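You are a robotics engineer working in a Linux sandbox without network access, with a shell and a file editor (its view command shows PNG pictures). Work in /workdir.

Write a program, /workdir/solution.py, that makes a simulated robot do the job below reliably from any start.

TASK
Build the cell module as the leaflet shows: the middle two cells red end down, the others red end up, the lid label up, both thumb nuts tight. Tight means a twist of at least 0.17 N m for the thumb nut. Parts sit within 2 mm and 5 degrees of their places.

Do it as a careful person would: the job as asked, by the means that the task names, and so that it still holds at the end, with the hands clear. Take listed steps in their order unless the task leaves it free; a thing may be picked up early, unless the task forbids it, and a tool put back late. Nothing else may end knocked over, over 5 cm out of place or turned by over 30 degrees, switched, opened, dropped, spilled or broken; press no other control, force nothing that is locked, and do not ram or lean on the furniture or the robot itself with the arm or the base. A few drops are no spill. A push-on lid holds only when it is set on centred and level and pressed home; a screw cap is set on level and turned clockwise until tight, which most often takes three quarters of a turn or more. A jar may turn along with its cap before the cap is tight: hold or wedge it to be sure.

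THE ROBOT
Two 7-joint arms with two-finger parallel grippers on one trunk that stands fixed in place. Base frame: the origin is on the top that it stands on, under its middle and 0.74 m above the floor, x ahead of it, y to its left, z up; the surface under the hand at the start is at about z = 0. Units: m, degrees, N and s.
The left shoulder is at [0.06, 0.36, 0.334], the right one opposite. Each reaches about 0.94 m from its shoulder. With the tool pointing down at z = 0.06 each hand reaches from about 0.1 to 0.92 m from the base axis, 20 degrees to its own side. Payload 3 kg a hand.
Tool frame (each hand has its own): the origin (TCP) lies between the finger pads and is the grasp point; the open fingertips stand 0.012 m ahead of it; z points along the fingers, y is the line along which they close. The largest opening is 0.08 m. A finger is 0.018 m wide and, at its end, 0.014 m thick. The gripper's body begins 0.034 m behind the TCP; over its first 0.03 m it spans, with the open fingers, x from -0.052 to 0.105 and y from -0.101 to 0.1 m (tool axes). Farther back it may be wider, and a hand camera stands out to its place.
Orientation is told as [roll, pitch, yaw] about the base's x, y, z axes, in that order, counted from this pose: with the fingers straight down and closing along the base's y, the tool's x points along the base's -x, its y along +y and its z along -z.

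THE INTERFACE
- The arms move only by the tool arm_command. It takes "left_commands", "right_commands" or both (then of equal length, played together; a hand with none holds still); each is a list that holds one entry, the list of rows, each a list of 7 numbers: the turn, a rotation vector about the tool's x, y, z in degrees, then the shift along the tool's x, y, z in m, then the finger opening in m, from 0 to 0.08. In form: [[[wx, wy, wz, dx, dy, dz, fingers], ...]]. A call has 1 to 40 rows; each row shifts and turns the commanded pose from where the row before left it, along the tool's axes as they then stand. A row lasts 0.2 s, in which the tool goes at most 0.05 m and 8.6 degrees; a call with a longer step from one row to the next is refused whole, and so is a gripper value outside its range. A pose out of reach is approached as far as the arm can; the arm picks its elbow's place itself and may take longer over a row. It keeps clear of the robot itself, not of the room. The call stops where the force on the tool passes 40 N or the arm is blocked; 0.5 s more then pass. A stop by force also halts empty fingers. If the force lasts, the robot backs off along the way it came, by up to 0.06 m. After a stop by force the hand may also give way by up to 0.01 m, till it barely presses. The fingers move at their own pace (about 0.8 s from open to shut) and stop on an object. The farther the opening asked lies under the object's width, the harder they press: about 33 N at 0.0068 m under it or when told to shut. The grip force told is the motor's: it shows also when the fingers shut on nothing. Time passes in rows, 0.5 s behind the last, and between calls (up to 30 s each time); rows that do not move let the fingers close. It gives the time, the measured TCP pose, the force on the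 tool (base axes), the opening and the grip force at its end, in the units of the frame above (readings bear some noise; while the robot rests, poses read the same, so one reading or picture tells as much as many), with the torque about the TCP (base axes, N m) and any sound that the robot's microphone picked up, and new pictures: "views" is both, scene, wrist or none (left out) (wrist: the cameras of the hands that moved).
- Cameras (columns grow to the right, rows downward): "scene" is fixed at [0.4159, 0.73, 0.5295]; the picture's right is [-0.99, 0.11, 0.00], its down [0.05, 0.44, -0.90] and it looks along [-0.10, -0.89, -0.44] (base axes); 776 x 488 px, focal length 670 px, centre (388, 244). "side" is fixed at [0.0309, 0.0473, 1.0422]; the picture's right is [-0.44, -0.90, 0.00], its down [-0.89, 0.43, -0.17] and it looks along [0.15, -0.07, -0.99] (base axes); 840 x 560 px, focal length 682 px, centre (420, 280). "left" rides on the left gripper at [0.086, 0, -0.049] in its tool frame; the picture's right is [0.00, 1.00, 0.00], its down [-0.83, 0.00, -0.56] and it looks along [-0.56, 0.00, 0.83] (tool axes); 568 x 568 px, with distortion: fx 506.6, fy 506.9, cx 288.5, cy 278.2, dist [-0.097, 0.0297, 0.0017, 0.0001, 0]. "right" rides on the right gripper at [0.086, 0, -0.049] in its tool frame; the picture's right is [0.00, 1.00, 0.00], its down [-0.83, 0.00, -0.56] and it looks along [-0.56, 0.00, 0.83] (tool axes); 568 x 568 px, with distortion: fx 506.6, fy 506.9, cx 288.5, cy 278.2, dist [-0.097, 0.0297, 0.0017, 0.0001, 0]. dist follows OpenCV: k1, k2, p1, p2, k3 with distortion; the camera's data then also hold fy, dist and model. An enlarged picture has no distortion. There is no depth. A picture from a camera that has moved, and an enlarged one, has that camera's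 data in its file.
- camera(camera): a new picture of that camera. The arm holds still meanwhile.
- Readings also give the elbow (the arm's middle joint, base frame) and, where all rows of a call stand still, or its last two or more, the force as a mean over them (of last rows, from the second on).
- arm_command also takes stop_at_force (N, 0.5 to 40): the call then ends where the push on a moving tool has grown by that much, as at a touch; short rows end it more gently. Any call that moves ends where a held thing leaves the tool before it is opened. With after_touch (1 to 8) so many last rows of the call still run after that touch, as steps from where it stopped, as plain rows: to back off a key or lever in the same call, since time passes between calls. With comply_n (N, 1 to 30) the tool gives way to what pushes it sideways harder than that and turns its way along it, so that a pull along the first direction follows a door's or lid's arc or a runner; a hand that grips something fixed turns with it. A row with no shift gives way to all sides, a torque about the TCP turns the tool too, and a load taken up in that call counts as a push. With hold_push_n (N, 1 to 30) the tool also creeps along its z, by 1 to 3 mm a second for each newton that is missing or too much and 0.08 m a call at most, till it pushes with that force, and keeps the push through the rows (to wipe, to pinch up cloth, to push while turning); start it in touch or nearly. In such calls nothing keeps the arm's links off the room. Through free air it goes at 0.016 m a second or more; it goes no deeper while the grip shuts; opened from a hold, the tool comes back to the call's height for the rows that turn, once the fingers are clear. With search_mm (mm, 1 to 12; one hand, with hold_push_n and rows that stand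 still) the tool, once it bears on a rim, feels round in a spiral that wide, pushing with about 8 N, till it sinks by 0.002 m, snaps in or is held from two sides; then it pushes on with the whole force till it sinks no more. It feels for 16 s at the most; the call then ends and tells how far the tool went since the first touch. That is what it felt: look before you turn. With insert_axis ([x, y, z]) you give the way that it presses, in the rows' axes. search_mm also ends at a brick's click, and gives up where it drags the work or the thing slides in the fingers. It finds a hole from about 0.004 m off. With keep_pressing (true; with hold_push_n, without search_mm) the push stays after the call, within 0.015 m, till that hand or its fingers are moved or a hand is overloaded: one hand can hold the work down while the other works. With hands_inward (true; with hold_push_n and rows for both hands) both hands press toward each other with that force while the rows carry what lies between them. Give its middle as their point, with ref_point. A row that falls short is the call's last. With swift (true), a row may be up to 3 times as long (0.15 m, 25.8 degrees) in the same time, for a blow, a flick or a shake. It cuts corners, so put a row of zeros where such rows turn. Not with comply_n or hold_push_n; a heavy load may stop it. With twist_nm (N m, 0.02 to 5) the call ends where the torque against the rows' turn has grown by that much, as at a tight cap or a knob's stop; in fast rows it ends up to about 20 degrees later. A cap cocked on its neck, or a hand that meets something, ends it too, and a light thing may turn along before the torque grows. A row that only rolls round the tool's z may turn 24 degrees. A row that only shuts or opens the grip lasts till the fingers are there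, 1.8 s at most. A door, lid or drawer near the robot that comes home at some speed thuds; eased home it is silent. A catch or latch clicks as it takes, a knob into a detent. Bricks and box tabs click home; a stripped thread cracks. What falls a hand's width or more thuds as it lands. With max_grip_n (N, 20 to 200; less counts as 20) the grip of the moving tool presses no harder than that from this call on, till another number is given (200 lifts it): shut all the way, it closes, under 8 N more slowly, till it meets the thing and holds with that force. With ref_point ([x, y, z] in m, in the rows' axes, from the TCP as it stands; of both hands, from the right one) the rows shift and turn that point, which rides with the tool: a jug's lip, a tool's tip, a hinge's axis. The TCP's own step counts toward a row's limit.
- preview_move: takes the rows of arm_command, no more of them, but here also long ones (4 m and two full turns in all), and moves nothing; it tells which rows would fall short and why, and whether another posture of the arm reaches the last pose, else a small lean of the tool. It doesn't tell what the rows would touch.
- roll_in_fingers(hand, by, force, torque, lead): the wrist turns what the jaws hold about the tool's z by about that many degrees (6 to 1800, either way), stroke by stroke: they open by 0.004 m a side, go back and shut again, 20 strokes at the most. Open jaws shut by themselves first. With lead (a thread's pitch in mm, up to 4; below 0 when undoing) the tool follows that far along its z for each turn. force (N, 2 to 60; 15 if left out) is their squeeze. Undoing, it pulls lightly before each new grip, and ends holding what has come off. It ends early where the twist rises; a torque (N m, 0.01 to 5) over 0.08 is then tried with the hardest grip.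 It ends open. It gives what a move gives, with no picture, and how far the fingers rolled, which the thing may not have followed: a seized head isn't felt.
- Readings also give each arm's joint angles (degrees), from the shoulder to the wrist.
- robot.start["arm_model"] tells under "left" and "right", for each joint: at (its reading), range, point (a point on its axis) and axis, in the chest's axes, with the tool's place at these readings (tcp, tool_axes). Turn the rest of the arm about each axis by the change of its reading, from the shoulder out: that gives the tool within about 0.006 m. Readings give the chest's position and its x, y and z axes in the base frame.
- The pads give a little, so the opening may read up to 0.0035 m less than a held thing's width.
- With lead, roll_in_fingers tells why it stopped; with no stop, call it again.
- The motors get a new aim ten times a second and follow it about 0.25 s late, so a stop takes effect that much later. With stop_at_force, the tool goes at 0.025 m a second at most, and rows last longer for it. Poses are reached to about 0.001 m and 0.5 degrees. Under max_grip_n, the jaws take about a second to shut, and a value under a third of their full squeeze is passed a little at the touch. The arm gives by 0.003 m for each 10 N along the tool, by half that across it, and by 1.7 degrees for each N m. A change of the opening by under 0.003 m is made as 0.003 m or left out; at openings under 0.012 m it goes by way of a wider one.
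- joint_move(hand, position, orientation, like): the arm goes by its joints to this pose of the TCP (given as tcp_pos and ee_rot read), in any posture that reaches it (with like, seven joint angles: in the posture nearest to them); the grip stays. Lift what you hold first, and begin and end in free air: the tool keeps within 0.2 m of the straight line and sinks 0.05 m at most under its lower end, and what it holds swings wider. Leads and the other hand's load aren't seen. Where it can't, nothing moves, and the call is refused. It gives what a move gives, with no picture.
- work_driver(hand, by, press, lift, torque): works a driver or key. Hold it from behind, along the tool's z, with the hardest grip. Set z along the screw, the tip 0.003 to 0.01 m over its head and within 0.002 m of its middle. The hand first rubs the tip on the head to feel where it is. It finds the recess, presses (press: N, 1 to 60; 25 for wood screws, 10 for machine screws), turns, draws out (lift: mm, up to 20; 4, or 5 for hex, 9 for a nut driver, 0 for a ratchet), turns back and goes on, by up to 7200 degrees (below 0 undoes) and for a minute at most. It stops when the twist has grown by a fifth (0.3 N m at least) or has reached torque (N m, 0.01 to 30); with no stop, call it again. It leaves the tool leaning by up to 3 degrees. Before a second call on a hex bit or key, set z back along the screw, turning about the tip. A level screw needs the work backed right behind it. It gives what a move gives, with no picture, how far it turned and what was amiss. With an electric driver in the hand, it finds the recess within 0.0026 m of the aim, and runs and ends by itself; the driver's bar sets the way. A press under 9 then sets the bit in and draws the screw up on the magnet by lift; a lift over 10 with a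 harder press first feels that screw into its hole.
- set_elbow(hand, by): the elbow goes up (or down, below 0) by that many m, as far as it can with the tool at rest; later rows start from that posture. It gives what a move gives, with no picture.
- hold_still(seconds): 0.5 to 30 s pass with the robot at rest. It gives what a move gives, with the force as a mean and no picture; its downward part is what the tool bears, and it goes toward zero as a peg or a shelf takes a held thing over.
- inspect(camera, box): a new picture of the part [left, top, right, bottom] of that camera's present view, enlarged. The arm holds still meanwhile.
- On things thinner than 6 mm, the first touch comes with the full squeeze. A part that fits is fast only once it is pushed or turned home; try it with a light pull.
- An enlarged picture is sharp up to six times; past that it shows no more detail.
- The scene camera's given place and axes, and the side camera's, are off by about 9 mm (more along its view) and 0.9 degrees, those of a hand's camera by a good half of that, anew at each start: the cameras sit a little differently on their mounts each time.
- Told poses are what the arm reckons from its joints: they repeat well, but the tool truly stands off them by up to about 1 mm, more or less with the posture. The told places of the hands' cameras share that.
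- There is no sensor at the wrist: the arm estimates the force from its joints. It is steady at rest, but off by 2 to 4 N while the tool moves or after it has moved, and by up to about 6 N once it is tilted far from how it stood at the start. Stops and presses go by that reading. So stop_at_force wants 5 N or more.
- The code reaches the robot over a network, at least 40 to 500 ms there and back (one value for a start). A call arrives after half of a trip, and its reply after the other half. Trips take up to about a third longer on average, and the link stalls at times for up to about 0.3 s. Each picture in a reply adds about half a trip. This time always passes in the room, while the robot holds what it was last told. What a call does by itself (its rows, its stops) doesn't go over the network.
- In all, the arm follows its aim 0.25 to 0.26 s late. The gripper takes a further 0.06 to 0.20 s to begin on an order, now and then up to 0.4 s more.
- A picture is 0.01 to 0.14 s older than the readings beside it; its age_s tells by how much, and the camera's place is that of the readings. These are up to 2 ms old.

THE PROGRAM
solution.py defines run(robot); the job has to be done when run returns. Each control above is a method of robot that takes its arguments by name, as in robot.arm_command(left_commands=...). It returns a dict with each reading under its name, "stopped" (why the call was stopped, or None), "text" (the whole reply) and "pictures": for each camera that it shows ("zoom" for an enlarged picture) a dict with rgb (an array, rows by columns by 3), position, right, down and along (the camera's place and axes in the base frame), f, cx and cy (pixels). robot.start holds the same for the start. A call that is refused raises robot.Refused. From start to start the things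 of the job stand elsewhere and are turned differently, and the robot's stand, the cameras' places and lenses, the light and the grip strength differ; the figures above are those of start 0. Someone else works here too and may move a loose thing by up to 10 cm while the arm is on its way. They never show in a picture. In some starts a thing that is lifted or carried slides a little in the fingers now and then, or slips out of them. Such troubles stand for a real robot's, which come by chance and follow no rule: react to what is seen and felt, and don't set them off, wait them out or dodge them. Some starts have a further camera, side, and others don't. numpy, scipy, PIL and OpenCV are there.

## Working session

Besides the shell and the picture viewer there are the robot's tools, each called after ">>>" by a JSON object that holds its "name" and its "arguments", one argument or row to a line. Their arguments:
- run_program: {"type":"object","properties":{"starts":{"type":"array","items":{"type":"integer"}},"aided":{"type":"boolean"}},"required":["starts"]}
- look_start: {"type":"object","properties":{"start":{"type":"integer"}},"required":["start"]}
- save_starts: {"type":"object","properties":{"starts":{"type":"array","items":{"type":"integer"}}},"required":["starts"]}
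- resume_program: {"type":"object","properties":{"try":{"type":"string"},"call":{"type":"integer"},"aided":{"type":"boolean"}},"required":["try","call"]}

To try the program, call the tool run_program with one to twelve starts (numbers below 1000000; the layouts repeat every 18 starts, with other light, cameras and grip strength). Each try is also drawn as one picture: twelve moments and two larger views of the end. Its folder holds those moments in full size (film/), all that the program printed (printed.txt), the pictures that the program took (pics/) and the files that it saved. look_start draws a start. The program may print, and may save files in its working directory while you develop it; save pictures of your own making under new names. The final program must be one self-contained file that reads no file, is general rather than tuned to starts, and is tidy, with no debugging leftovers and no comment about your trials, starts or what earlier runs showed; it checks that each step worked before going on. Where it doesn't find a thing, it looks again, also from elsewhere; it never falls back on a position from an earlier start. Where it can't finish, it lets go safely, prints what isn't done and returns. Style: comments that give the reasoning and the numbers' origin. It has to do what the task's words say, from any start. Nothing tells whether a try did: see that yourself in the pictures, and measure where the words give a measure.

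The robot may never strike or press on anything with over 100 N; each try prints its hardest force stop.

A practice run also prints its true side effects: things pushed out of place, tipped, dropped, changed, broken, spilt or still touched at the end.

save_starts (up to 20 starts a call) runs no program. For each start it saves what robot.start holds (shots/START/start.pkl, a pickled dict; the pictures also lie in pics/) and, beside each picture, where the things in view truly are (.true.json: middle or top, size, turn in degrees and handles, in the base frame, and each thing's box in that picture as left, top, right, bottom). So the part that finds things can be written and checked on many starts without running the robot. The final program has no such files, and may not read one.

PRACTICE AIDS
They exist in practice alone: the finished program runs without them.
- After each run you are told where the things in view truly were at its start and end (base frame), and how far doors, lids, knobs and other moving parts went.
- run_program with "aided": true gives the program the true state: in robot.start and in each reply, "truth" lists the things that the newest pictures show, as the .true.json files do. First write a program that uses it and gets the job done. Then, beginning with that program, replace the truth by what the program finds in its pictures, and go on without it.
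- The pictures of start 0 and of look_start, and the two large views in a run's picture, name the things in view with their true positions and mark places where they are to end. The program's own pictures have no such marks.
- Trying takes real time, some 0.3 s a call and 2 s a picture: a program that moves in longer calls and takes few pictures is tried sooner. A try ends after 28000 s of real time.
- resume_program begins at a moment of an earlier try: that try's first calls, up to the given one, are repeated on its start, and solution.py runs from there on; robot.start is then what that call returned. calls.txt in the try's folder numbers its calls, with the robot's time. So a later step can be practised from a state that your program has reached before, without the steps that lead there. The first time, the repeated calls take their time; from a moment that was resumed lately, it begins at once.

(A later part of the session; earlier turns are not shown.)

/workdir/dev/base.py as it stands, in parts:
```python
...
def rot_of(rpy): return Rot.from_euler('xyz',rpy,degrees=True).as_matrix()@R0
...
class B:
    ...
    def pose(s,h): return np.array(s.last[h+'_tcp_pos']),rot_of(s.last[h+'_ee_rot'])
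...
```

View /workdir/v/a.jpg

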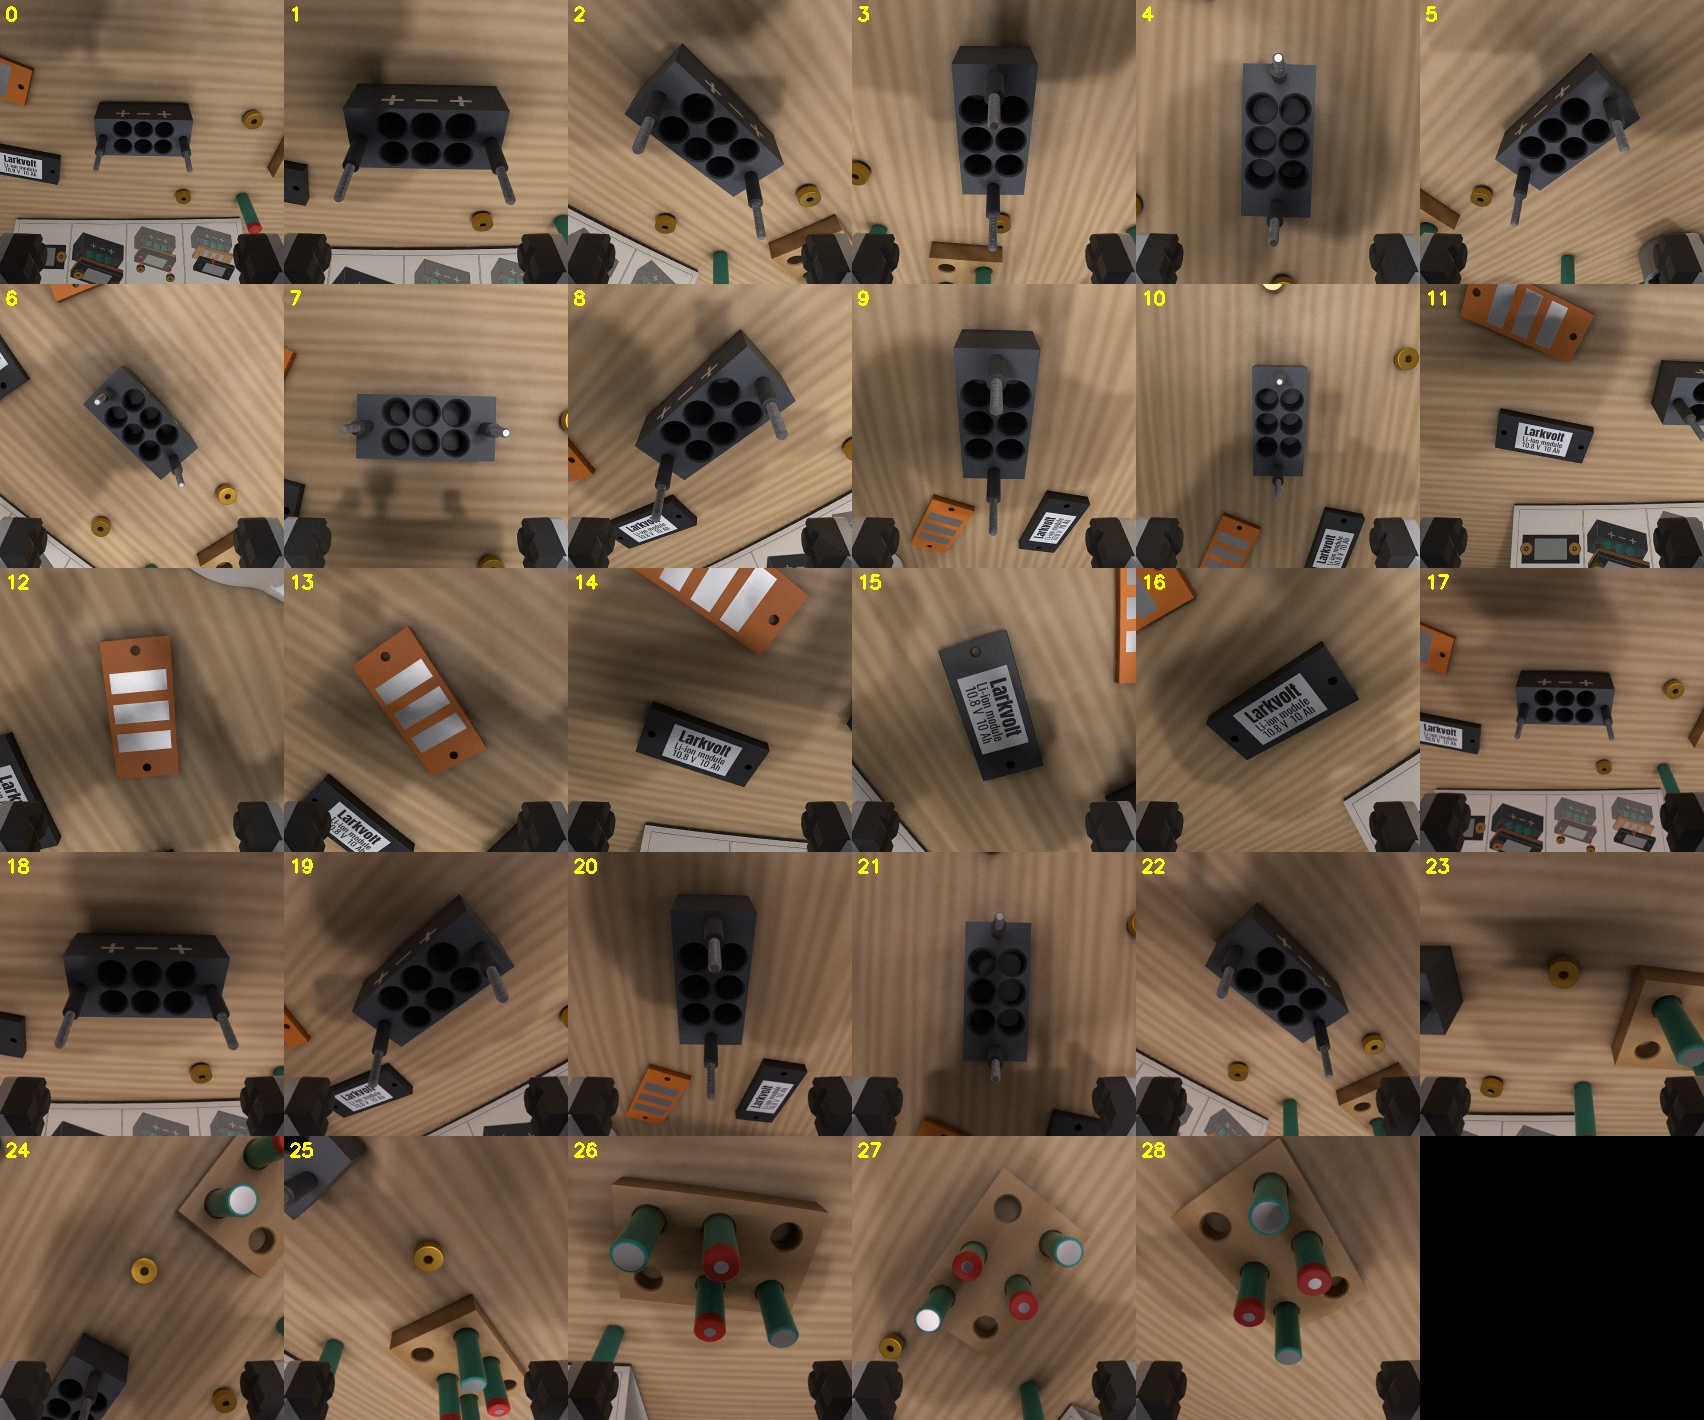

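```bash
cd /workdir; python3 -c "
import cv2,numpy as np,pickle
D=pickle.load(open('runs/003_start3/data.pkl','rb'))
def g(i,box,gam=0.6):
    im=D[i]['pic']['rgb'][box[1]:box[3],box[0]:box[2],::-1]
    im=(255*(im/255.)**gam).astype(np.uint8)
    return cv2.resize(im,(600,600),interpolation=cv2.INTER_CUBIC)
cv2.imwrite('v/a.jpg',np.vstack([np.hstack([g(1,(90,140,390,440)),g(20,(130,60,430,360)),g(7,(130,140,430,440))]),np.hstack([g(23,(230,180,350,300)),g(26,(70,100,370,400)),g(15,(150,110,450,410))])]))
"
```

```text
(no output)
```

View /workdir/v/a.jpg

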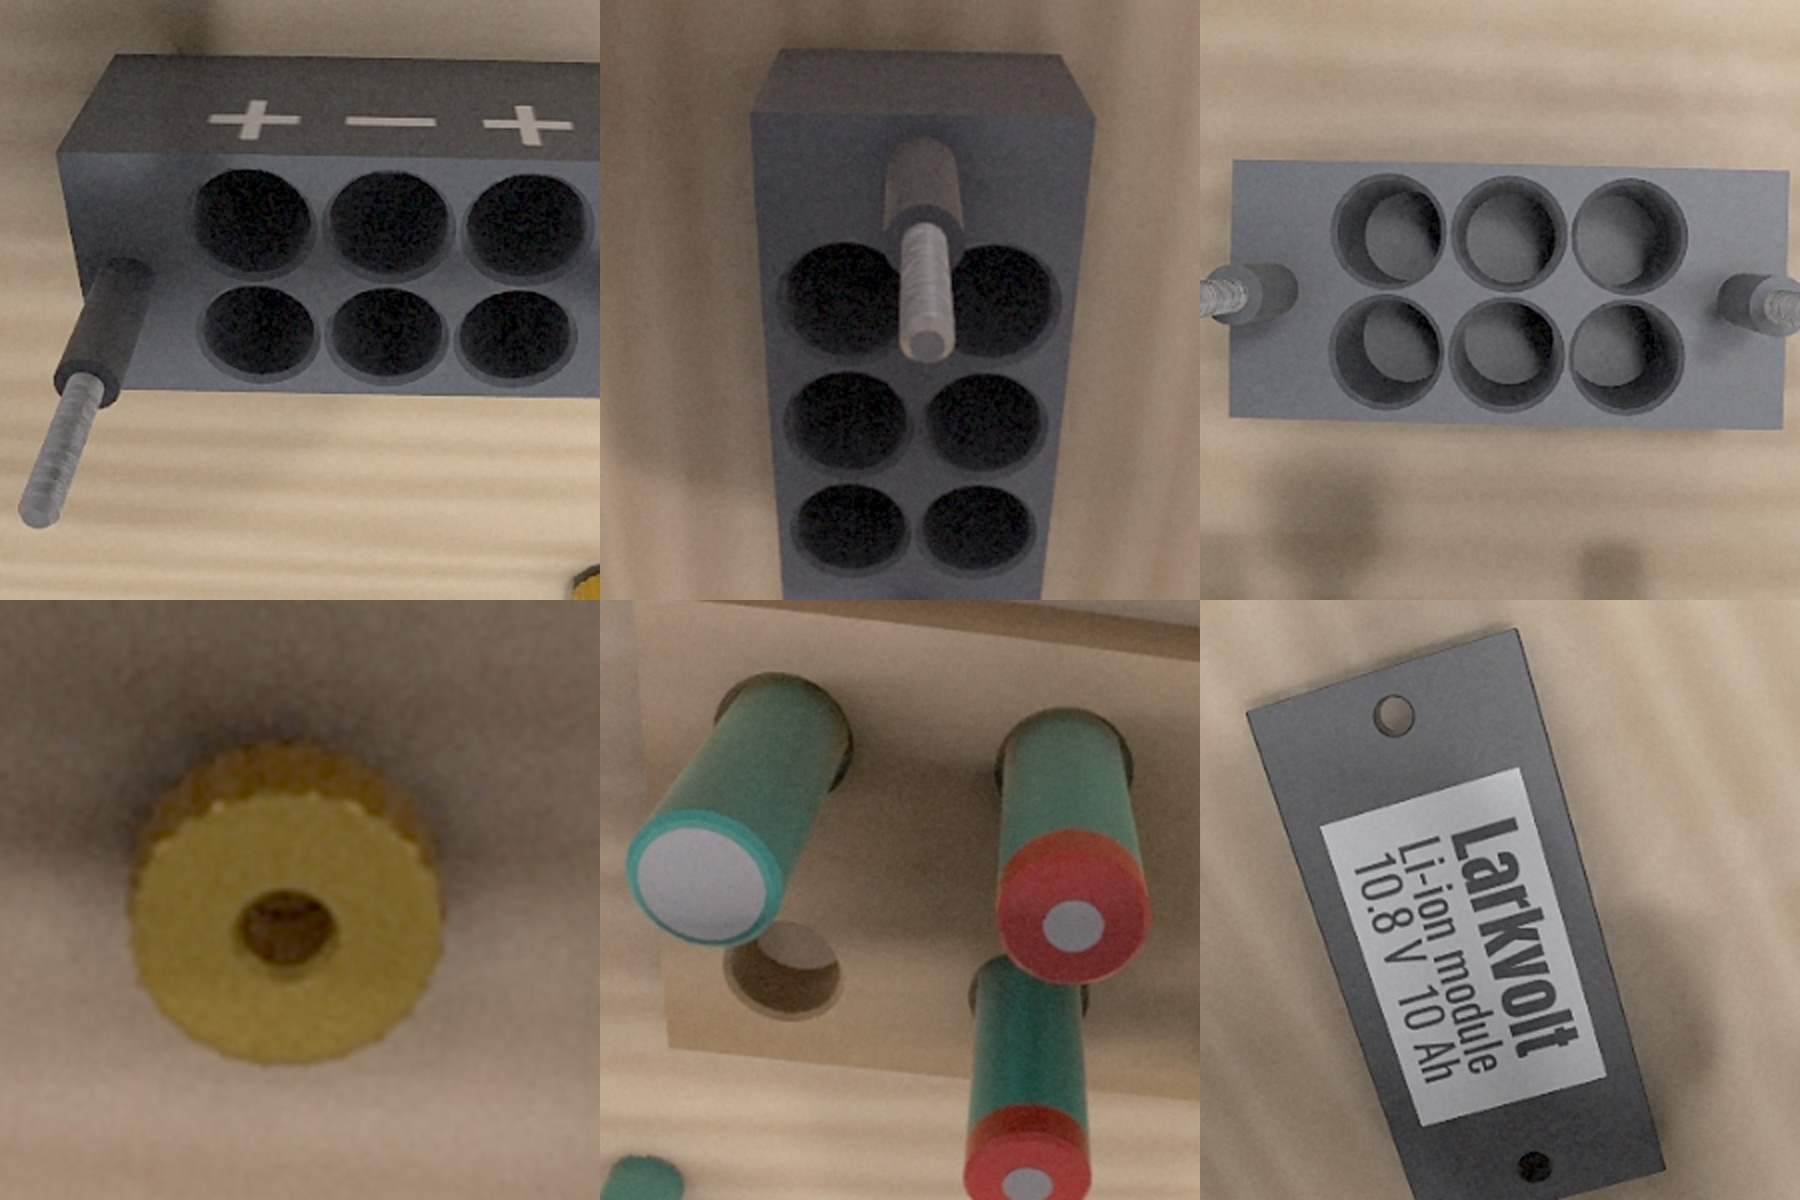

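```bash
cd /workdir; cat > dev/fit0.py <<'E'
import sys; sys.path.insert(0,'dev')
from base import *
from scipy.optimize import least_squares
from scipy.ndimage import map_coordinates
class V:
    def __init__(s,pic):
        s.rgb=pic['rgb']; s.p0=np.array(pic['position'],float)
        C=np.stack([pic['right'],pic['down'],pic['along']],1); u,_,vt=np.linalg.svd(C); s.C0=u@vt
        s.f=np.array([pic['f'],pic.get('fy',pic['f'])]); s.c=np.array([pic['cx'],pic['cy']]); s.d=pic.get('dist',np.zeros(5))
        s.img=cv2.GaussianBlur(s.rgb.astype(np.float32),(0,0),0.7)
        s.mount(np.zeros(6))
    def mount(s,m):
        s.C=s.C0@Rot.from_rotvec(m[:3]).as_matrix(); s.p=s.p0+s.C0@m[3:6]
    def project(s,P):
        q=(P-s.p)@s.C; x=q[...,0]/q[...,2]; y=q[...,1]/q[...,2]; k1,k2,p1,p2,k3=s.d
        r=x*x+y*y; g=1+r*(k1+r*(k2+r*k3))
        return np.stack([x*g+2*p1*x*y+p2*(r+2*x*x),y*g+p1*(r+2*y*y)+2*p2*x*y],-1)*s.f+s.c
    def search(s,uv,n,rng,pol):
        t=np.arange(-rng-1,rng+1.01,0.5); tg=np.stack([-n[:,1],n[:,0]],1)
        prof=0
        for a in(-1.5,0,1.5):
            pts=(uv+a*tg)[:,None]+t[None,:,None]*n[:,None]
            prof=prof+cv2.remap(s.img,pts[...,0].astype(np.float32)-PO,pts[...,1].astype(np.float32)-PO,cv2.INTER_LINEAR,borderMode=cv2.BORDER_REPLICATE)/3
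        g=prof[:,2:]-prof[:,:-2]; t=t[1:-1]
        m=np.linalg.norm(g,axis=2)/np.sqrt(prof[:,1:-1].mean(2)+10)
        m=np.where(pol[:,None]*g.sum(2)<0,0,m)
        k=np.argmax(m[:,1:-1]*np.exp(-.5*(t[1:-1]/(rng))**2),1)+1; i=np.arange(len(k))
        a,b,c=m[i,k-1],m[i,k],m[i,k+1]
        ok=(b>=a)&(b>=c)&(b>0.4)
        off=t[k]+0.25*(a-c)/np.minimum(a-2*b+c,-1e-6)
        h,w=s.rgb.shape[:2]
        ok&=(uv[:,0]>4)&(uv[:,0]<w-4)&(uv[:,1]>4)&(uv[:,1]<h-4)&~((uv[:,1]>420)&((uv[:,0]<130)|(uv[:,0]>440)))
        return np.where(ok,off,0),ok,b
PO=0.0
def seg(a,b,n):
    t=(np.arange(n)+.5)/n; a=np.array(a,float);b=np.array(b,float)
    return a+t[:,None]*(b-a),np.tile((b-a)/np.linalg.norm(b-a),(n,1))
def circ(c,r,n):
    a=np.arange(n)*2*np.pi/n; u=np.stack([np.cos(a),np.sin(a),0*a],1)
    return np.array(c)+r*u,np.stack([-u[:,1],u[:,0],0*a],1),u
def box(L,W,z0,z1,eye):
    out=[]; cs=[(L/2,-W/2),(L/2,W/2),(-L/2,W/2),(-L/2,-W/2)]; ns=[(1,0),(0,1),(-1,0),(0,-1)]
    vis=[np.dot(eye[:2]-np.array(cs[i]),ns[i])>0.0 for i in range(4)]
    cl=[np.dot(eye[:2]-np.array(cs[i]),ns[i])>0.02 for i in range(4)]
    for i in range(4):
        a,b=cs[i],cs[(i+1)%4]; n=20 if i%2 else 10
        P,T=seg((*a,z1),(*b,z1),n); out.append((P,T,np.full(n,cl[i] or not vis[i]),'top' if vis[i] else 'sil'))
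        P,T=seg((*a,z0),(*b,z0),n); out.append((P,T,np.full(n,cl[i]),'bot'))
        P,T=seg((*b,z0),(*b,z1),6); out.append((P,T,np.full(6,vis[i]!=vis[(i+1)%4] and (cl[i] or cl[(i+1)%4]) and z1-z0>.02),'vert'))
    return out
def cyl(c,r,z0,z1,eye,n,tag):
    d=eye[:2]-c; D=np.linalg.norm(d); a=np.arctan2(d[1],d[0]); b=np.arccos(min(1,r/D)); out=[]
    for sg in(-1,1):
        q=c+r*np.array([np.cos(a+sg*b),np.sin(a+sg*b)]); P,T=seg((*q,z0),(*q,z1),n); out.append((P,T,np.full(n,D>0.03),tag))
    return out
def case(d,eye):
    out=box(d['L'],d['W'],0,d['H'],eye)
    for i in(-1,0,1):
        for j in(-.5,.5):
            c=np.array([i*d['px'],j*d['py'],d['H']])
            P,T,u=circ(c,d['ro'],16); e=eye-P; e/=np.linalg.norm(e,axis=1)[:,None]
            out.append((P,T,(u*e).sum(1)>0.3,'rim'))
            P,T,u=circ(c-[0,0,d['ch']],d['ri'],16); out.append((P,T,(u*e).sum(1)<-0.2,'bore'))
    for sx in(-1,1):
        c=np.array([sx*d['post'],0])
        out+=cyl(c,d['rs'],d['H']+.003,d['zs']-.002,eye,8,'sleeve')+cyl(c,d['rp'],d['zs']+.006,d['zp']-.003,eye,8,'post')
        P,T,u=circ([*c,d['zs']],d['rs'],16); e=eye-P; e/=np.linalg.norm(e,axis=1)[:,None]; k=(u*e).sum(1)/np.linalg.norm(e[:,:2],axis=1)
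        out.append((P,T,(k>-0.6)&(k<0),'shoulder'))
        P,T,u=circ([*c,d['zp']],d['rt'],12); out.append((P,T,np.full(12,True),'tip'))
    return out
def slab(d,eye):
    out=box(d['L'],d['W'],0,d['H'],eye)
    for sx in(-1,1):
        P,T,u=circ([sx*d['post'],0,d['H']],d['rh'],16); out.append((P,T,np.full(16,True),'hole'))
    if 'lL' in d:
        cs=[(d['lL']/2,-d['lW']/2),(d['lL']/2,d['lW']/2),(-d['lL']/2,d['lW']/2),(-d['lL']/2,-d['lW']/2)]
        for i in range(4):
            P,T=seg((*cs[i],d['H']),(*cs[(i+1)%4],d['H']),10); out.append((P,T,np.full(10,True),'label'))
    if 'sL' in d:
      for k in(-1,0,1):
        cs=np.array([(d['sL']/2,-d['sW']/2),(d['sL']/2,d['sW']/2),(-d['sL']/2,d['sW']/2),(-d['sL']/2,-d['sW']/2)])+[k*d['sp'],0]
        for i in range(4):
            P,T=seg((*cs[i],d['H']),(*cs[(i+1)%4],d['H']),5); out.append((P,T,np.full(5,True),'strip'))
    return out
def nut(d,eye):
    out=[]
    P,T,u=circ([0,0,d['H']],d['r'],24); out.append((P,T,np.full(24,True),'top'))
    P,T,u=circ([0,0,d['H']],d['rh'],12); out.append((P,T,np.full(12,True),'hole'))
    P,T,u=circ([0,0,d['z0']],d['r'],24); e=eye-P; e/=np.linalg.norm(e,axis=1)[:,None]; out.append((P,T,(u*e).sum(1)>.25,'bot'))
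    return out
def cellup(d,eye):
    out=cyl(np.zeros(2),d['r'],.025,.065,eye,10,'side')
    P,T,u=circ([0,0,d['H']],d['rb'],16); out.append((P,T,np.full(16,True),'button'))
    P,T,u=circ([0,0,d['H']-d['c']],d['r'],24); e=eye-P; e/=np.linalg.norm(e,axis=1)[:,None]; out.append((P,T,(u*e).sum(1)<0,'far'))
    if 'zr' in d:
        P,T,u=circ([0,0,d['zr']],d['r'],24); e=eye-P; e/=np.linalg.norm(e,axis=1)[:,None]; out.append((P,T,(u*e).sum(1)>0.2,'band'))
    return out
def flat(o): return np.vstack([x[0] for x in o]),np.vstack([x[1] for x in o]),np.concatenate([x[2] for x in o]),np.concatenate([[x[3]]*len(x[0]) for x in o])
def Rz(a): return np.array([[np.cos(a),-np.sin(a),0],[np.sin(a),np.cos(a),0],[0,0,1]])
E
cat > dev/meas.py <<'E'
import sys; sys.path.insert(0,'dev')
import fit0
from fit0 import *
D=pickle.load(open('runs/003_start3/data.pkl','rb'))
mode=sys.argv[1]; fit0.PO=float(sys.argv[2])
Vs=[V(d['pic']) for d in D]
for v,d in zip(Vs,D):
    h=d['h']; R=rot_of(d['read'][h+'_ee_rot']); t=np.array(d['read'][h+'_tcp_pos'])
    Ct=Rot.from_euler('xyz',[-34.2,0,90],degrees=True).as_matrix()
    Rt=v.C0@Ct.T
    if mode=='pr': print(h,np.round((v.p0-t-Rt@[0.086,0,-0.04875])*1000,2),np.round(Rot.from_matrix(Rt@R.T).as_rotvec(degrees=True),2))
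    if mode=='tcp': v.p0=t+Rt@[0.086,0,-0.04875]
if mode=='pr': sys.exit()
dims=dict(case=dict(L=.116,W=.054,H=.04,px=.025,py=.025,ro=.012,ri=.011,ch=.001,post=.05,rs=.005,rp=.003,zs=.074,zp=.103,rt=.002),
  plate=dict(L=.116,W=.054,H=.008,post=.05,rh=.004,sL=.016,sW=.042,sp=.025),lid=dict(L=.116,W=.054,H=.012,post=.05,rh=.004,lL=.064,lW=.042),
  nut=dict(H=.013,r=.0125,rh=.004,z0=.002),up=dict(r=.0105,H=.07,rb=.004,c=.0005,zr=.062),dn=dict(r=.0105,H=.07,rb=.009,c=.0005))
fn=dict(case=case,plate=slab,lid=slab,nut=nut,up=cellup,dn=cellup)
objs=[('case',[.285,-.055,0,-91],list(range(11))+list(range(17,23))),('plate',[.21,-.252,0,65],[12,13,9,10]),('lid',[.358,-.243,0,76],[11,14,15,16,9]),
 ('nut',[.279,.093,0,0],[23,24,25,0,6,17,22]),('nut',[.429,.012,0,0],[0,1,6,17,18,22,23]),('up',[.308,.225,.006,0],[26,27,28]),('up',[.358,.219,.006,0],[26,27,28]),('dn',[.302,.176,.006,0],[24,26,27,28]),('dn',[.364,.269,.006,0],[26,27,28])]
def unpack(x,free):
    m={'left':x[:6],'right':x[6:12]}; poses=x[12:12+4*len(objs)].reshape(-1,4); dd={k:dict(v) for k,v in dims.items()}
    for (k,n),val in zip(free,x[12+4*len(objs):]): dd[k][n]=val
    return m,poses,dd
x=np.concatenate([np.zeros(12)]+[[o[1][0],o[1][1],o[1][2],np.radians(o[1][3])] for o in objs]); x0=x.copy()
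free=[]
def pts(k,pose,dd,v):
    R=Rz(pose[3]); eye=R.T@(v.p-pose[:3]); P,T,vis,tag=flat(fn[k](dd[k],eye)); return P@R.T+pose[:3],T@R.T,vis,tag
for it,rng in enumerate([22,16,12,8,6,4,3,3,2.5,2,2,2]):
    if it==4:
        free=[(k,n) for k in dims for n in dims[k]]; x=np.concatenate([x,[dims[k][n] for k,n in free]]); x0=np.concatenate([x0,[dims[k][n] for k,n in free]])
    m,poses,dd=unpack(x,free); obs=[]
    for oi,(k,_,vs) in enumerate(objs):
        for vi in vs:
            v=Vs[vi]; v.mount(m[D[vi]['h']]); P,T,vis,tag=pts(k,poses[oi],dd,v)
            if it<3: vis=vis&np.isin(tag,['sil','bot','vert'])&(k in('case','plate','lid'))
            uv=v.project(P); t=v.project(P+T*1e-4)-uv; t/=np.linalg.norm(t,axis=1)[:,None]; n=np.stack([t[:,1],-t[:,0]],1)
            off,ok,st=v.search(uv,n,rng,np.zeros(len(uv))); ok&=vis
            obs.append((oi,vi,ok,(uv+off[:,None]*n)[ok],n[ok],tag[ok]))
    def res(x,prior=True):
        m,poses,dd=unpack(x,free); out=[]
        for v,d in zip(Vs,D): v.mount(m[d['h']])
        for oi,vi,ok,q,n,tag in obs:
            P=pts(objs[oi][0],poses[oi],dd,Vs[vi])[0][ok]; out.append(((Vs[vi].project(P)-q)*n).sum(1))
        if not prior: return out
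        return np.concatenate(out+[(x-x0)*100,(poses[1:,2]-poses[0,2]-x0[18:12+4*len(objs):4])*1e4])
    J=None
    for k in range(3):
        r=res(x)
        if J is None: J=np.stack([(res(x+1e-6*np.eye(len(x))[i])-r)/1e-6 for i in range(len(x))],1)
        w=1/np.sqrt(1+(r/max(.4,rng/6))**2); w[-len(x)-len(objs)+1:]=1
        x=x-np.linalg.lstsq(J*w[:,None],r*w,rcond=None)[0]
    r=np.concatenate(res(x,False)); print(it,len(r),np.median(abs(r)))
m,poses,dd=unpack(x,free)
for h in m: print(h,np.round(np.degrees(m[h][:3]),2),np.round(m[h][3:]*1000,2))
for o,p in zip(objs,poses): print(o[0],o[1],np.round(p[:3]*1000,2),np.round(np.degrees(p[3]),2))
for k in dd: print(k,{n:round(float(v)*1000,2) for n,v in dd[k].items()})
rs=res(x,False)
print([ (o[1],round(float(np.median(abs(r))),2)) for o,r in zip(obs,rs) if o[0]==0])
pickle.dump((m,poses,dd),open('dev/meas.pkl','wb'))
ims=[]
for vi in(1,3,20,12,15,26):
    v=Vs[vi]; im=cv2.resize((255*(v.rgb[:,:,::-1]/255.)**.6).astype(np.uint8),None,fx=2,fy=2)
    for oi,(k,_,vs) in enumerate(objs):
        if vi in vs:
            P,T,vis,tag=pts(k,poses[oi],dd,v)
            for u in v.project(P)[vis]: cv2.circle(im,tuple(np.round((u-fit0.PO)*2+.5).astype(int)),1,(0,255,255),-1)
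    ims.append(im[150:850,220:920])
cv2.imwrite('v/a.jpg',np.vstack([np.hstack(ims[:3]),np.hstack(ims[3:])]))
E
python3 dev/meas.py pr 0; time python3 dev/meas.py tcp 0 | tail -20;  time python3 dev/meas.py cam 0 | tail -20
```

```text
right [0.44 0.04 0.04] [ 0.01  0.07 -0.05]
right [ 0.84  0.16 -0.33] [ 0.02  0.09 -0.05]
right [ 0.95  0.06 -0.01] [-0.    0.1  -0.05]
right [0.65 0.37 0.12] [0.05 0.12 0.02]
right [ 0.92  0.31 -0.04] [ 0.01  0.1  -0.07]
right [0.94 0.06 0.11] [-0.02  0.08  0.01]
right [ 0.88  0.18 -0.03] [-0.02  0.06 -0.02]
right [ 1.22  0.2  -0.16] [-0.03  0.02  0.02]
right [ 0.73  0.42 -0.25] [-0.    0.05  0.02]
right [ 1.01  0.16 -0.02] [ 0.01  0.05 -0.06]
right [0.87 0.02 0.09] [-0.01  0.04 -0.02]
right [ 0.99  0.21 -0.27] [-0.02  0.01 -0.04]
right [ 0.95  0.19 -0.06] [ 0.    0.06 -0.05]
right [1.02 0.12 0.02] [0.02 0.01 0.02]
right [ 0.68  0.45 -0.31] [0.02 0.09 0.01]
right [0.63 0.4  0.09] [0.05 0.12 0.01]
right [ 1.05  0.11 -0.19] [-0.02  0.06  0.05]
left [ 0.03 -0.81 -0.08] [ 0.    0.09 -0.  ]
left [ 0.22 -0.62  0.03] [0.02 0.01 0.04]
left [ 0.27 -0.72  0.34] [ 0.02  0.04 -0.02]
left [-0.15 -0.69  0.13] [ 0.01  0.07 -0.05]
left [ 0.23 -0.68  0.01] [-0.02  0.09  0.03]
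left [ 0.04 -0.64  0.37] [-0.01  0.11 -0.06]
left [ 0.14 -0.31  0.15] [-0.03  0.07  0.01]
left [ 0.22 -0.69  0.29] [-0.    0.1   0.02]
left [ 0.26 -0.71  0.21] [ 0.07  0.07 -0.01]
left [ 0.45 -0.65  0.12] [0.05 0.09 0.03]
left [ 0.37 -0.51  0.07] [-0.05  0.09  0.02]
left [ 0.25 -0.56  0.32] [ 0.07  0.06 -0.02]
10 4583 0.25740728090061243
11 4595 0.26027313443843236
left [ 0.48  0.02 -0.02] [-0.18 -0.93 -3.42]
right [-0.67 -0.2  -0.03] [ 2.37 -6.97 -3.85]
case [0.285, -0.055, 0, -91] [285.19 -55.22   0.31] -91.25
plate [0.21, -0.252, 0, 65] [ 210.15 -252.46    0.35] 64.93
lid [0.358, -0.243, 0, 76] [ 3.5787e+02 -2.4333e+02  3.4000e-01] 76.34
nut [0.279, 0.093, 0, 0] [279.44  92.78   0.3 ] -0.0
nut [0.429, 0.012, 0, 0] [4.2907e+02 1.0760e+01 3.2000e-01] 0.0
up [0.308, 0.225, 0.006, 0] [307.87 225.2    6.33] 0.0
up [0.358, 0.219, 0.006, 0] [357.42 219.08   6.3 ] -0.0
dn [0.302, 0.176, 0.006, 0] [301.76 175.6    6.31] -0.0
dn [0.364, 0.269, 0.006, 0] [363.54 268.59   6.31] 0.0
case {'L': 115.96, 'W': 54.06, 'H': 43.53, 'px': 24.97, 'py': 24.92, 'ro': 11.55, 'ri': 10.67, 'ch': 1.21, 'post': 48.96, 'rs': 5.37, 'rp': 2.96, 'zs': 73.3, 'zp': 106.07, 'rt': 1.93}
plate {'L': 115.71, 'W': 53.53, 'H': 8.08, 'post': 48.98, 'rh': 3.54, 'sL': 16.22, 'sW': 44.14, 'sp': 25.01}
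lid {'L': 115.91, 'W': 53.72, 'H': 11.83, 'post': 49.06, 'rh': 3.5, 'lL': 66.42, 'lW': 40.37}
nut {'H': 12.11, 'r': 12.22, 'rh': 3.21, 'z0': 0.54}
up {'r': 10.5, 'H': 70.28, 'rb': 4.08, 'c': 1.53, 'zr': 62.12}
dn {'r': 10.55, 'H': 70.49, 'rb': 8.56, 'c': 1.54}
[(0, 0.23), (1, 0.21), (2, 0.38), (3, 0.47), (4, 0.5), (5, 0.22), (6, 0.16), (7, 0.19), (8, 0.34), (9, 0.15), (10, 0.12), (17, 0.33), (18, 0.45), (19, 0.68), (20, 0.68), (21, 0.95), (22, 0.46)]
10 4643 0.21647594501583262
11 4636 0.21234939387971613
left [ 0.33  0.26 -0.03] [-0.72 -1.65 -2.17]
right [-0.71 -0.2  -0.02] [ 2.33 -7.56 -3.45]
case [0.285, -0.055, 0, -91] [285.96 -55.13  -0.53] -91.29
plate [0.21, -0.252, 0, 65] [ 210.99 -252.54   -0.48] 64.91
lid [0.358, -0.243, 0, 76] [ 358.6  -243.1    -0.47] 76.33
nut [0.279, 0.093, 0, 0] [279.85  92.67  -0.52] 0.0
nut [0.429, 0.012, 0, 0] [429.75  10.95  -0.53] -0.0
up [0.308, 0.225, 0.006, 0] [308.35 224.84   5.48] 0.0
up [0.358, 0.219, 0.006, 0] [357.84 218.78   5.47] 0.0
dn [0.302, 0.176, 0.006, 0] [302.27 175.31   5.45] -0.0
dn [0.364, 0.269, 0.006, 0] [363.93 268.24   5.5 ] 0.0
case {'L': 116.1, 'W': 54.14, 'H': 43.38, 'px': 24.99, 'py': 24.97, 'ro': 11.54, 'ri': 10.66, 'ch': 1.11, 'post': 49.05, 'rs': 5.33, 'rp': 2.92, 'zs': 73.39, 'zp': 106.02, 'rt': 1.67}
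plate {'L': 115.82, 'W': 53.57, 'H': 8.23, 'post': 49.02, 'rh': 3.56, 'sL': 16.24, 'sW': 44.23, 'sp': 25.04}
lid {'L': 115.79, 'W': 53.37, 'H': 12.0, 'post': 49.05, 'rh': 3.5, 'lL': 66.45, 'lW': 40.42}
nut {'H': 12.37, 'r': 12.2, 'rh': 3.35, 'z0': 0.71}
up {'r': 10.46, 'H': 70.45, 'rb': 4.06, 'c': 1.55, 'zr': 62.32}
dn {'r': 10.4, 'H': 70.43, 'rb': 8.53, 'c': 1.21}
[(0, 0.14), (1, 0.19), (2, 0.24), (3, 0.18), (4, 0.74), (5, 0.14), (6, 0.2), (7, 0.3), (8, 0.21), (9, 0.5), (10, 0.14), (17, 0.19), (18, 0.14), (19, 0.48), (20, 1.14), (21, 1.06), (22, 0.72)]
real	0m19.215s
user	0m21.275s
sys	0m0.148s

real	0m19.099s
user	0m21.093s
sys	0m0.112s
```

View /workdir/v/a.jpg

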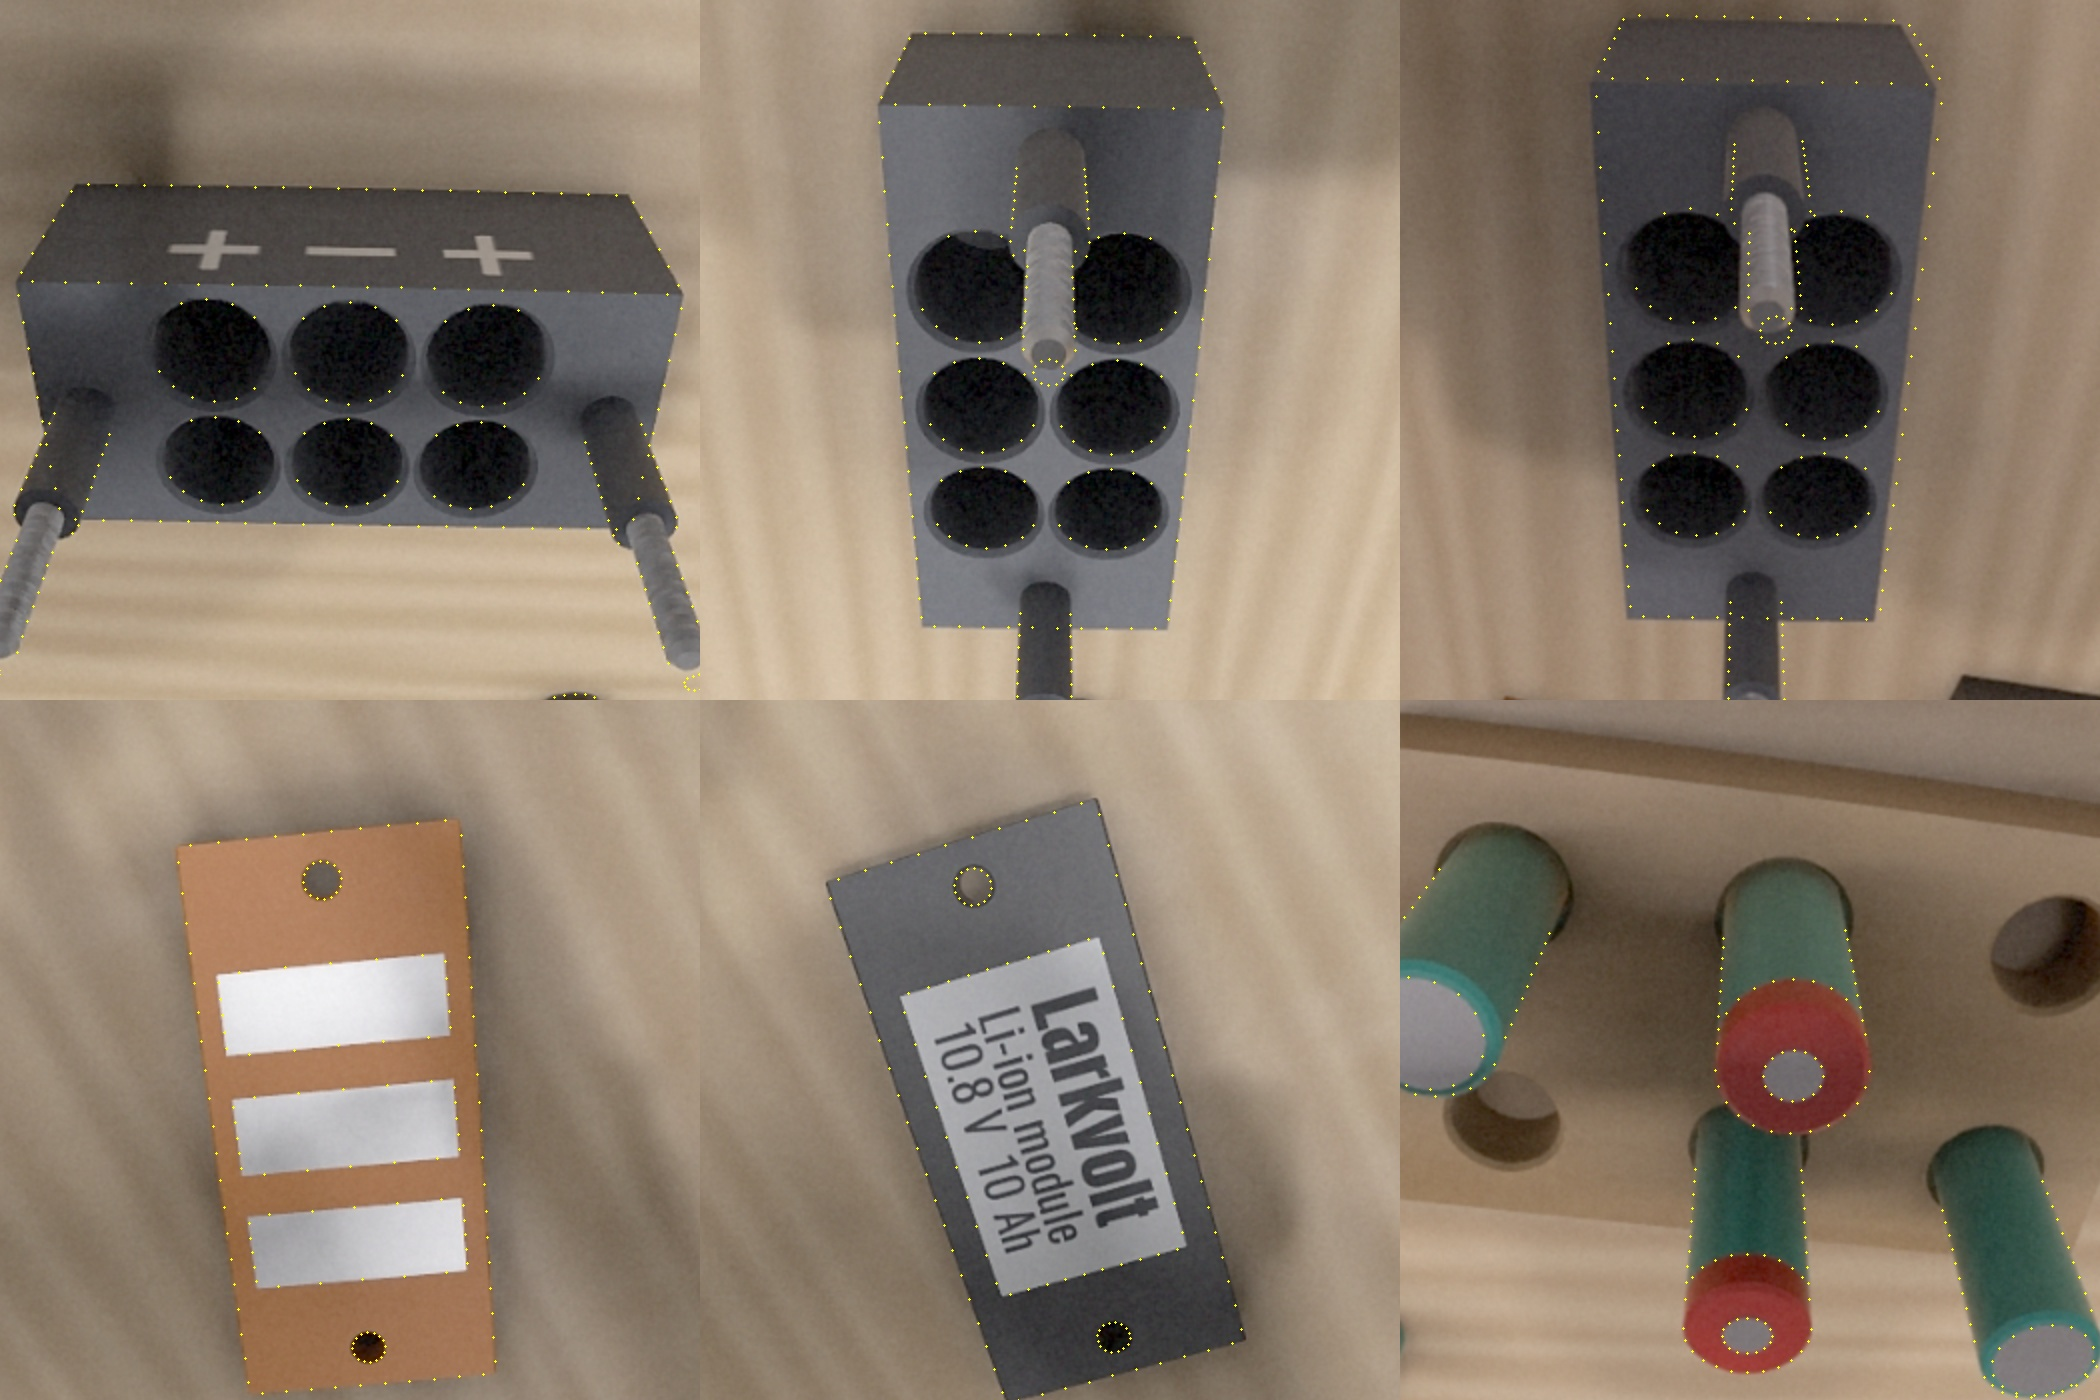

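```bash
cd /workdir; python3 - <<'E'
s=open('dev/meas.py').read()
s=s.replace("H=.04,px=.025,py=.025,ro=.012,ri=.011,ch=.001,post=.05,rs=.005,rp=.003,zs=.074,zp=.103,rt=.002","H=.0435,px=.025,py=.025,ro=.012,ri=.0108,ch=.0012,post=.049,rs=.0055,rp=.003,zs=.0735,zp=.103,rt=.0019").replace("post=.05,rh=.004","post=.049,rh=.0035").replace("lL=.064,lW=.042","lL=.066,lW=.04").replace("sW=.042","sW=.044").replace("rb=.009,c=.0005","rb=.0085,c=.0015").replace("c=.0005","c=.0015").replace("H=.013,r=.0125,rh=.004,z0=.002","H=.013,r=.0123,rh=.0035,z0=.001").replace("[.429,.012,0,0]","[.429,.0115,0,0]")
s=s.replace("enumerate([22,16,12,8,6,4,3,3,2.5,2,2,2])","enumerate([22,16,12,8,8,6,6,4,4,3,3,2.5,2,2,2])").replace("if it==4:","if it==9:")
s=s.replace("m,poses,dd=unpack(x,free)\nfor h in m","""m,poses,dd=unpack(x,free)
for vi in list(range(11))+list(range(17,23)):
    v=Vs[vi]; v.mount(m[D[vi]['h']]); y=poses[0].copy()
    for rng in(6,4,3,2,2):
        P,T,vis,tag=pts('case',y,dd,v); uv=v.project(P); t=v.project(P+T*1e-4)-uv; t/=np.linalg.norm(t,axis=1)[:,None]; n=np.stack([t[:,1],-t[:,0]],1)
        off,ok,st=v.search(uv,n,rng,np.zeros(len(uv))); ok&=vis; q=(uv+off[:,None]*n)[ok]
        so=least_squares(lambda y:((v.project(pts('case',y,dd,v)[0][ok])-q)*n[ok]).sum(1),y,loss='cauchy',f_scale=.4,x_scale=[1e-3,1e-3,1e-3,1e-2]); y=so.x
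    print(vi,np.round((y-poses[0])[:3]*1000,2),np.round(np.degrees(y[3]-poses[0][3]),2),round(np.median(abs(so.fun)),2),ok.sum())
for h in m""")
open('dev/meas.py','w').write(s)
E
(python3 dev/meas.py tcp 0 | tail -36 > /tmp/a.txt &  python3 dev/meas.py cam 0 | tail -36 > /tmp/b.txt; wait); cat /tmp/a.txt /tmp/b.txt
```

```text
14 4784 0.2640171756230477
0 [ 0.2   0.2  -0.12] 0.04 0.11 221
1 [-0.01 -0.1  -0.  ] 0.03 0.1 216
2 [-0.06 -0.   -0.3 ] 0.02 0.09 202
3 [ 0.12 -0.21 -0.2 ] -0.03 0.13 217
4 [ 0.18  0.05 -0.09] 0.03 0.15 115
5 [-0.18  0.   -0.08] -0.0 0.08 242
6 [ 0.07 -0.11 -0.3 ] 0.02 0.1 188
7 [0.   0.09 0.07] 0.02 0.16 128
8 [ 0.01 -0.03  0.3 ] 0.05 0.16 200
9 [0.04 0.08 0.15] -0.02 0.16 219
10 [ 0.06 -0.    0.05] -0.08 0.16 121
17 [-0.2   0.2   0.15] 0.09 0.17 204
18 [-0.13  0.53  0.5 ] 0.12 0.19 193
19 [-0.66  1.22  0.9 ] -0.01 0.22 176
20 [-0.3   0.76  0.35] 0.01 0.21 178
21 [-0.36  0.55  0.76] 0.15 0.35 121
22 [0.01 0.49 0.22] -0.07 0.19 200
left [ 0.49  0.   -0.06] [-0.12 -0.83 -3.56]
right [-0.67 -0.2  -0.03] [ 2.35 -6.94 -3.9 ]
case [0.285, -0.055, 0, -91] [285.2  -55.23   0.31] -91.25
plate [0.21, -0.252, 0, 65] [ 210.16 -252.46    0.35] 64.93
lid [0.358, -0.243, 0, 76] [ 3.5788e+02 -2.4333e+02  3.4000e-01] 76.34
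nut [0.279, 0.093, 0, 0] [279.44  92.76   0.31] -0.0
nut [0.429, 0.0115, 0, 0] [4.2909e+02 1.0800e+01 3.2000e-01] 0.0
up [0.308, 0.225, 0.006, 0] [307.88 225.17   6.32] 0.0
up [0.358, 0.219, 0.006, 0] [357.45 219.08   6.3 ] -0.0
dn [0.302, 0.176, 0.006, 0] [301.85 175.69   6.29] -0.0
dn [0.364, 0.269, 0.006, 0] [363.62 268.65   6.34] 0.0
case {'L': 115.97, 'W': 54.06, 'H': 43.56, 'px': 24.97, 'py': 24.95, 'ro': 11.56, 'ri': 10.71, 'ch': 1.26, 'post': 48.99, 'rs': 5.39, 'rp': 2.98, 'zs': 73.24, 'zp': 102.31, 'rt': 1.95}
plate {'L': 115.7, 'W': 53.53, 'H': 8.12, 'post': 48.98, 'rh': 3.54, 'sL': 16.22, 'sW': 44.16, 'sp': 25.01}
lid {'L': 115.94, 'W': 53.73, 'H': 11.85, 'post': 49.07, 'rh': 3.48, 'lL': 66.46, 'lW': 40.38}
nut {'H': 12.17, 'r': 12.22, 'rh': 3.34, 'z0': 0.51}
up {'r': 10.49, 'H': 70.38, 'rb': 4.09, 'c': 1.52, 'zr': 62.22}
dn {'r': 10.53, 'H': 70.2, 'rb': 8.55, 'c': 1.35}
[(0, 0.23), (1, 0.17), (2, 0.42), (3, 0.49), (4, 0.47), (5, 0.21), (6, 0.17), (7, 0.19), (8, 0.36), (9, 0.15), (10, 0.12), (17, 0.3), (18, 0.46), (19, 0.66), (20, 0.65), (21, 0.9), (22, 0.49)]
14 4793 0.2156554658887524
0 [ 0.07  0.11 -0.07] 0.07 0.1 224
1 [ 0.04 -0.06 -0.15] 0.05 0.1 227
2 [ 0.12 -0.08 -0.12] 0.02 0.1 210
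3 [0.01 0.02 0.12] -0.03 0.14 212
4 [ 0.36 -0.14  0.16] 0.05 0.15 113
5 [ 0.02 -0.02  0.2 ] 0.02 0.09 237
6 [ 0.06 -0.19 -0.19] 0.03 0.11 185
7 [0.   0.16 0.17] 0.04 0.23 132
8 [-0.08  0.27  0.23] 0.09 0.16 202
9 [0.27 0.19 0.34] -0.0 0.18 204
10 [0.14 0.07 0.11] -0.08 0.16 119
17 [ 0.05  0.04 -0.38] 0.08 0.14 195
18 [-0.11  0.01  0.12] 0.1 0.11 207
19 [-0.46 -0.01  0.51] 0.12 0.2 187
20 [-0.98 -0.6   0.07] 0.11 0.18 182
21 [-0.64 -0.1   0.19] 0.12 0.29 138
22 [-0.56  0.33  0.39] 0.01 0.15 209
left [ 0.33  0.26 -0.04] [-0.71 -1.62 -2.34]
right [-0.71 -0.2  -0.02] [ 2.34 -7.52 -3.53]
case [0.285, -0.055, 0, -91] [285.96 -55.14  -0.51] -91.28
plate [0.21, -0.252, 0, 65] [ 211.   -252.53   -0.47] 64.92
lid [0.358, -0.243, 0, 76] [ 358.6  -243.09   -0.45] 76.33
nut [0.279, 0.093, 0, 0] [279.74  92.71  -0.51] -0.0
nut [0.429, 0.0115, 0, 0] [429.65  10.98  -0.52] -0.0
up [0.308, 0.225, 0.006, 0] [308.34 224.84   5.49] 0.0
up [0.358, 0.219, 0.006, 0] [357.87 218.78   5.48] 0.0
dn [0.302, 0.176, 0.006, 0] [302.25 175.3    5.46] -0.0
dn [0.364, 0.269, 0.006, 0] [363.94 268.26   5.52] 0.0
case {'L': 116.14, 'W': 54.15, 'H': 43.41, 'px': 25.01, 'py': 24.98, 'ro': 11.55, 'ri': 10.67, 'ch': 1.14, 'post': 49.08, 'rs': 5.34, 'rp': 2.94, 'zs': 73.42, 'zp': 102.23, 'rt': 1.96}
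plate {'L': 115.84, 'W': 53.6, 'H': 8.24, 'post': 49.02, 'rh': 3.56, 'sL': 16.24, 'sW': 44.24, 'sp': 25.04}
lid {'L': 115.8, 'W': 53.36, 'H': 12.02, 'post': 49.05, 'rh': 3.51, 'lL': 66.45, 'lW': 40.4}
nut {'H': 12.52, 'r': 12.21, 'rh': 3.36, 'z0': 0.86}
up {'r': 10.47, 'H': 70.48, 'rb': 4.06, 'c': 1.55, 'zr': 62.35}
dn {'r': 10.43, 'H': 70.48, 'rb': 8.53, 'c': 1.27}
[(0, 0.15), (1, 0.16), (2, 0.29), (3, 0.17), (4, 0.72), (5, 0.13), (6, 0.23), (7, 0.28), (8, 0.22), (9, 0.51), (10, 0.14), (17, 0.21), (18, 0.14), (19, 0.53), (20, 1.17), (21, 1.1), (22, 0.69)]
```

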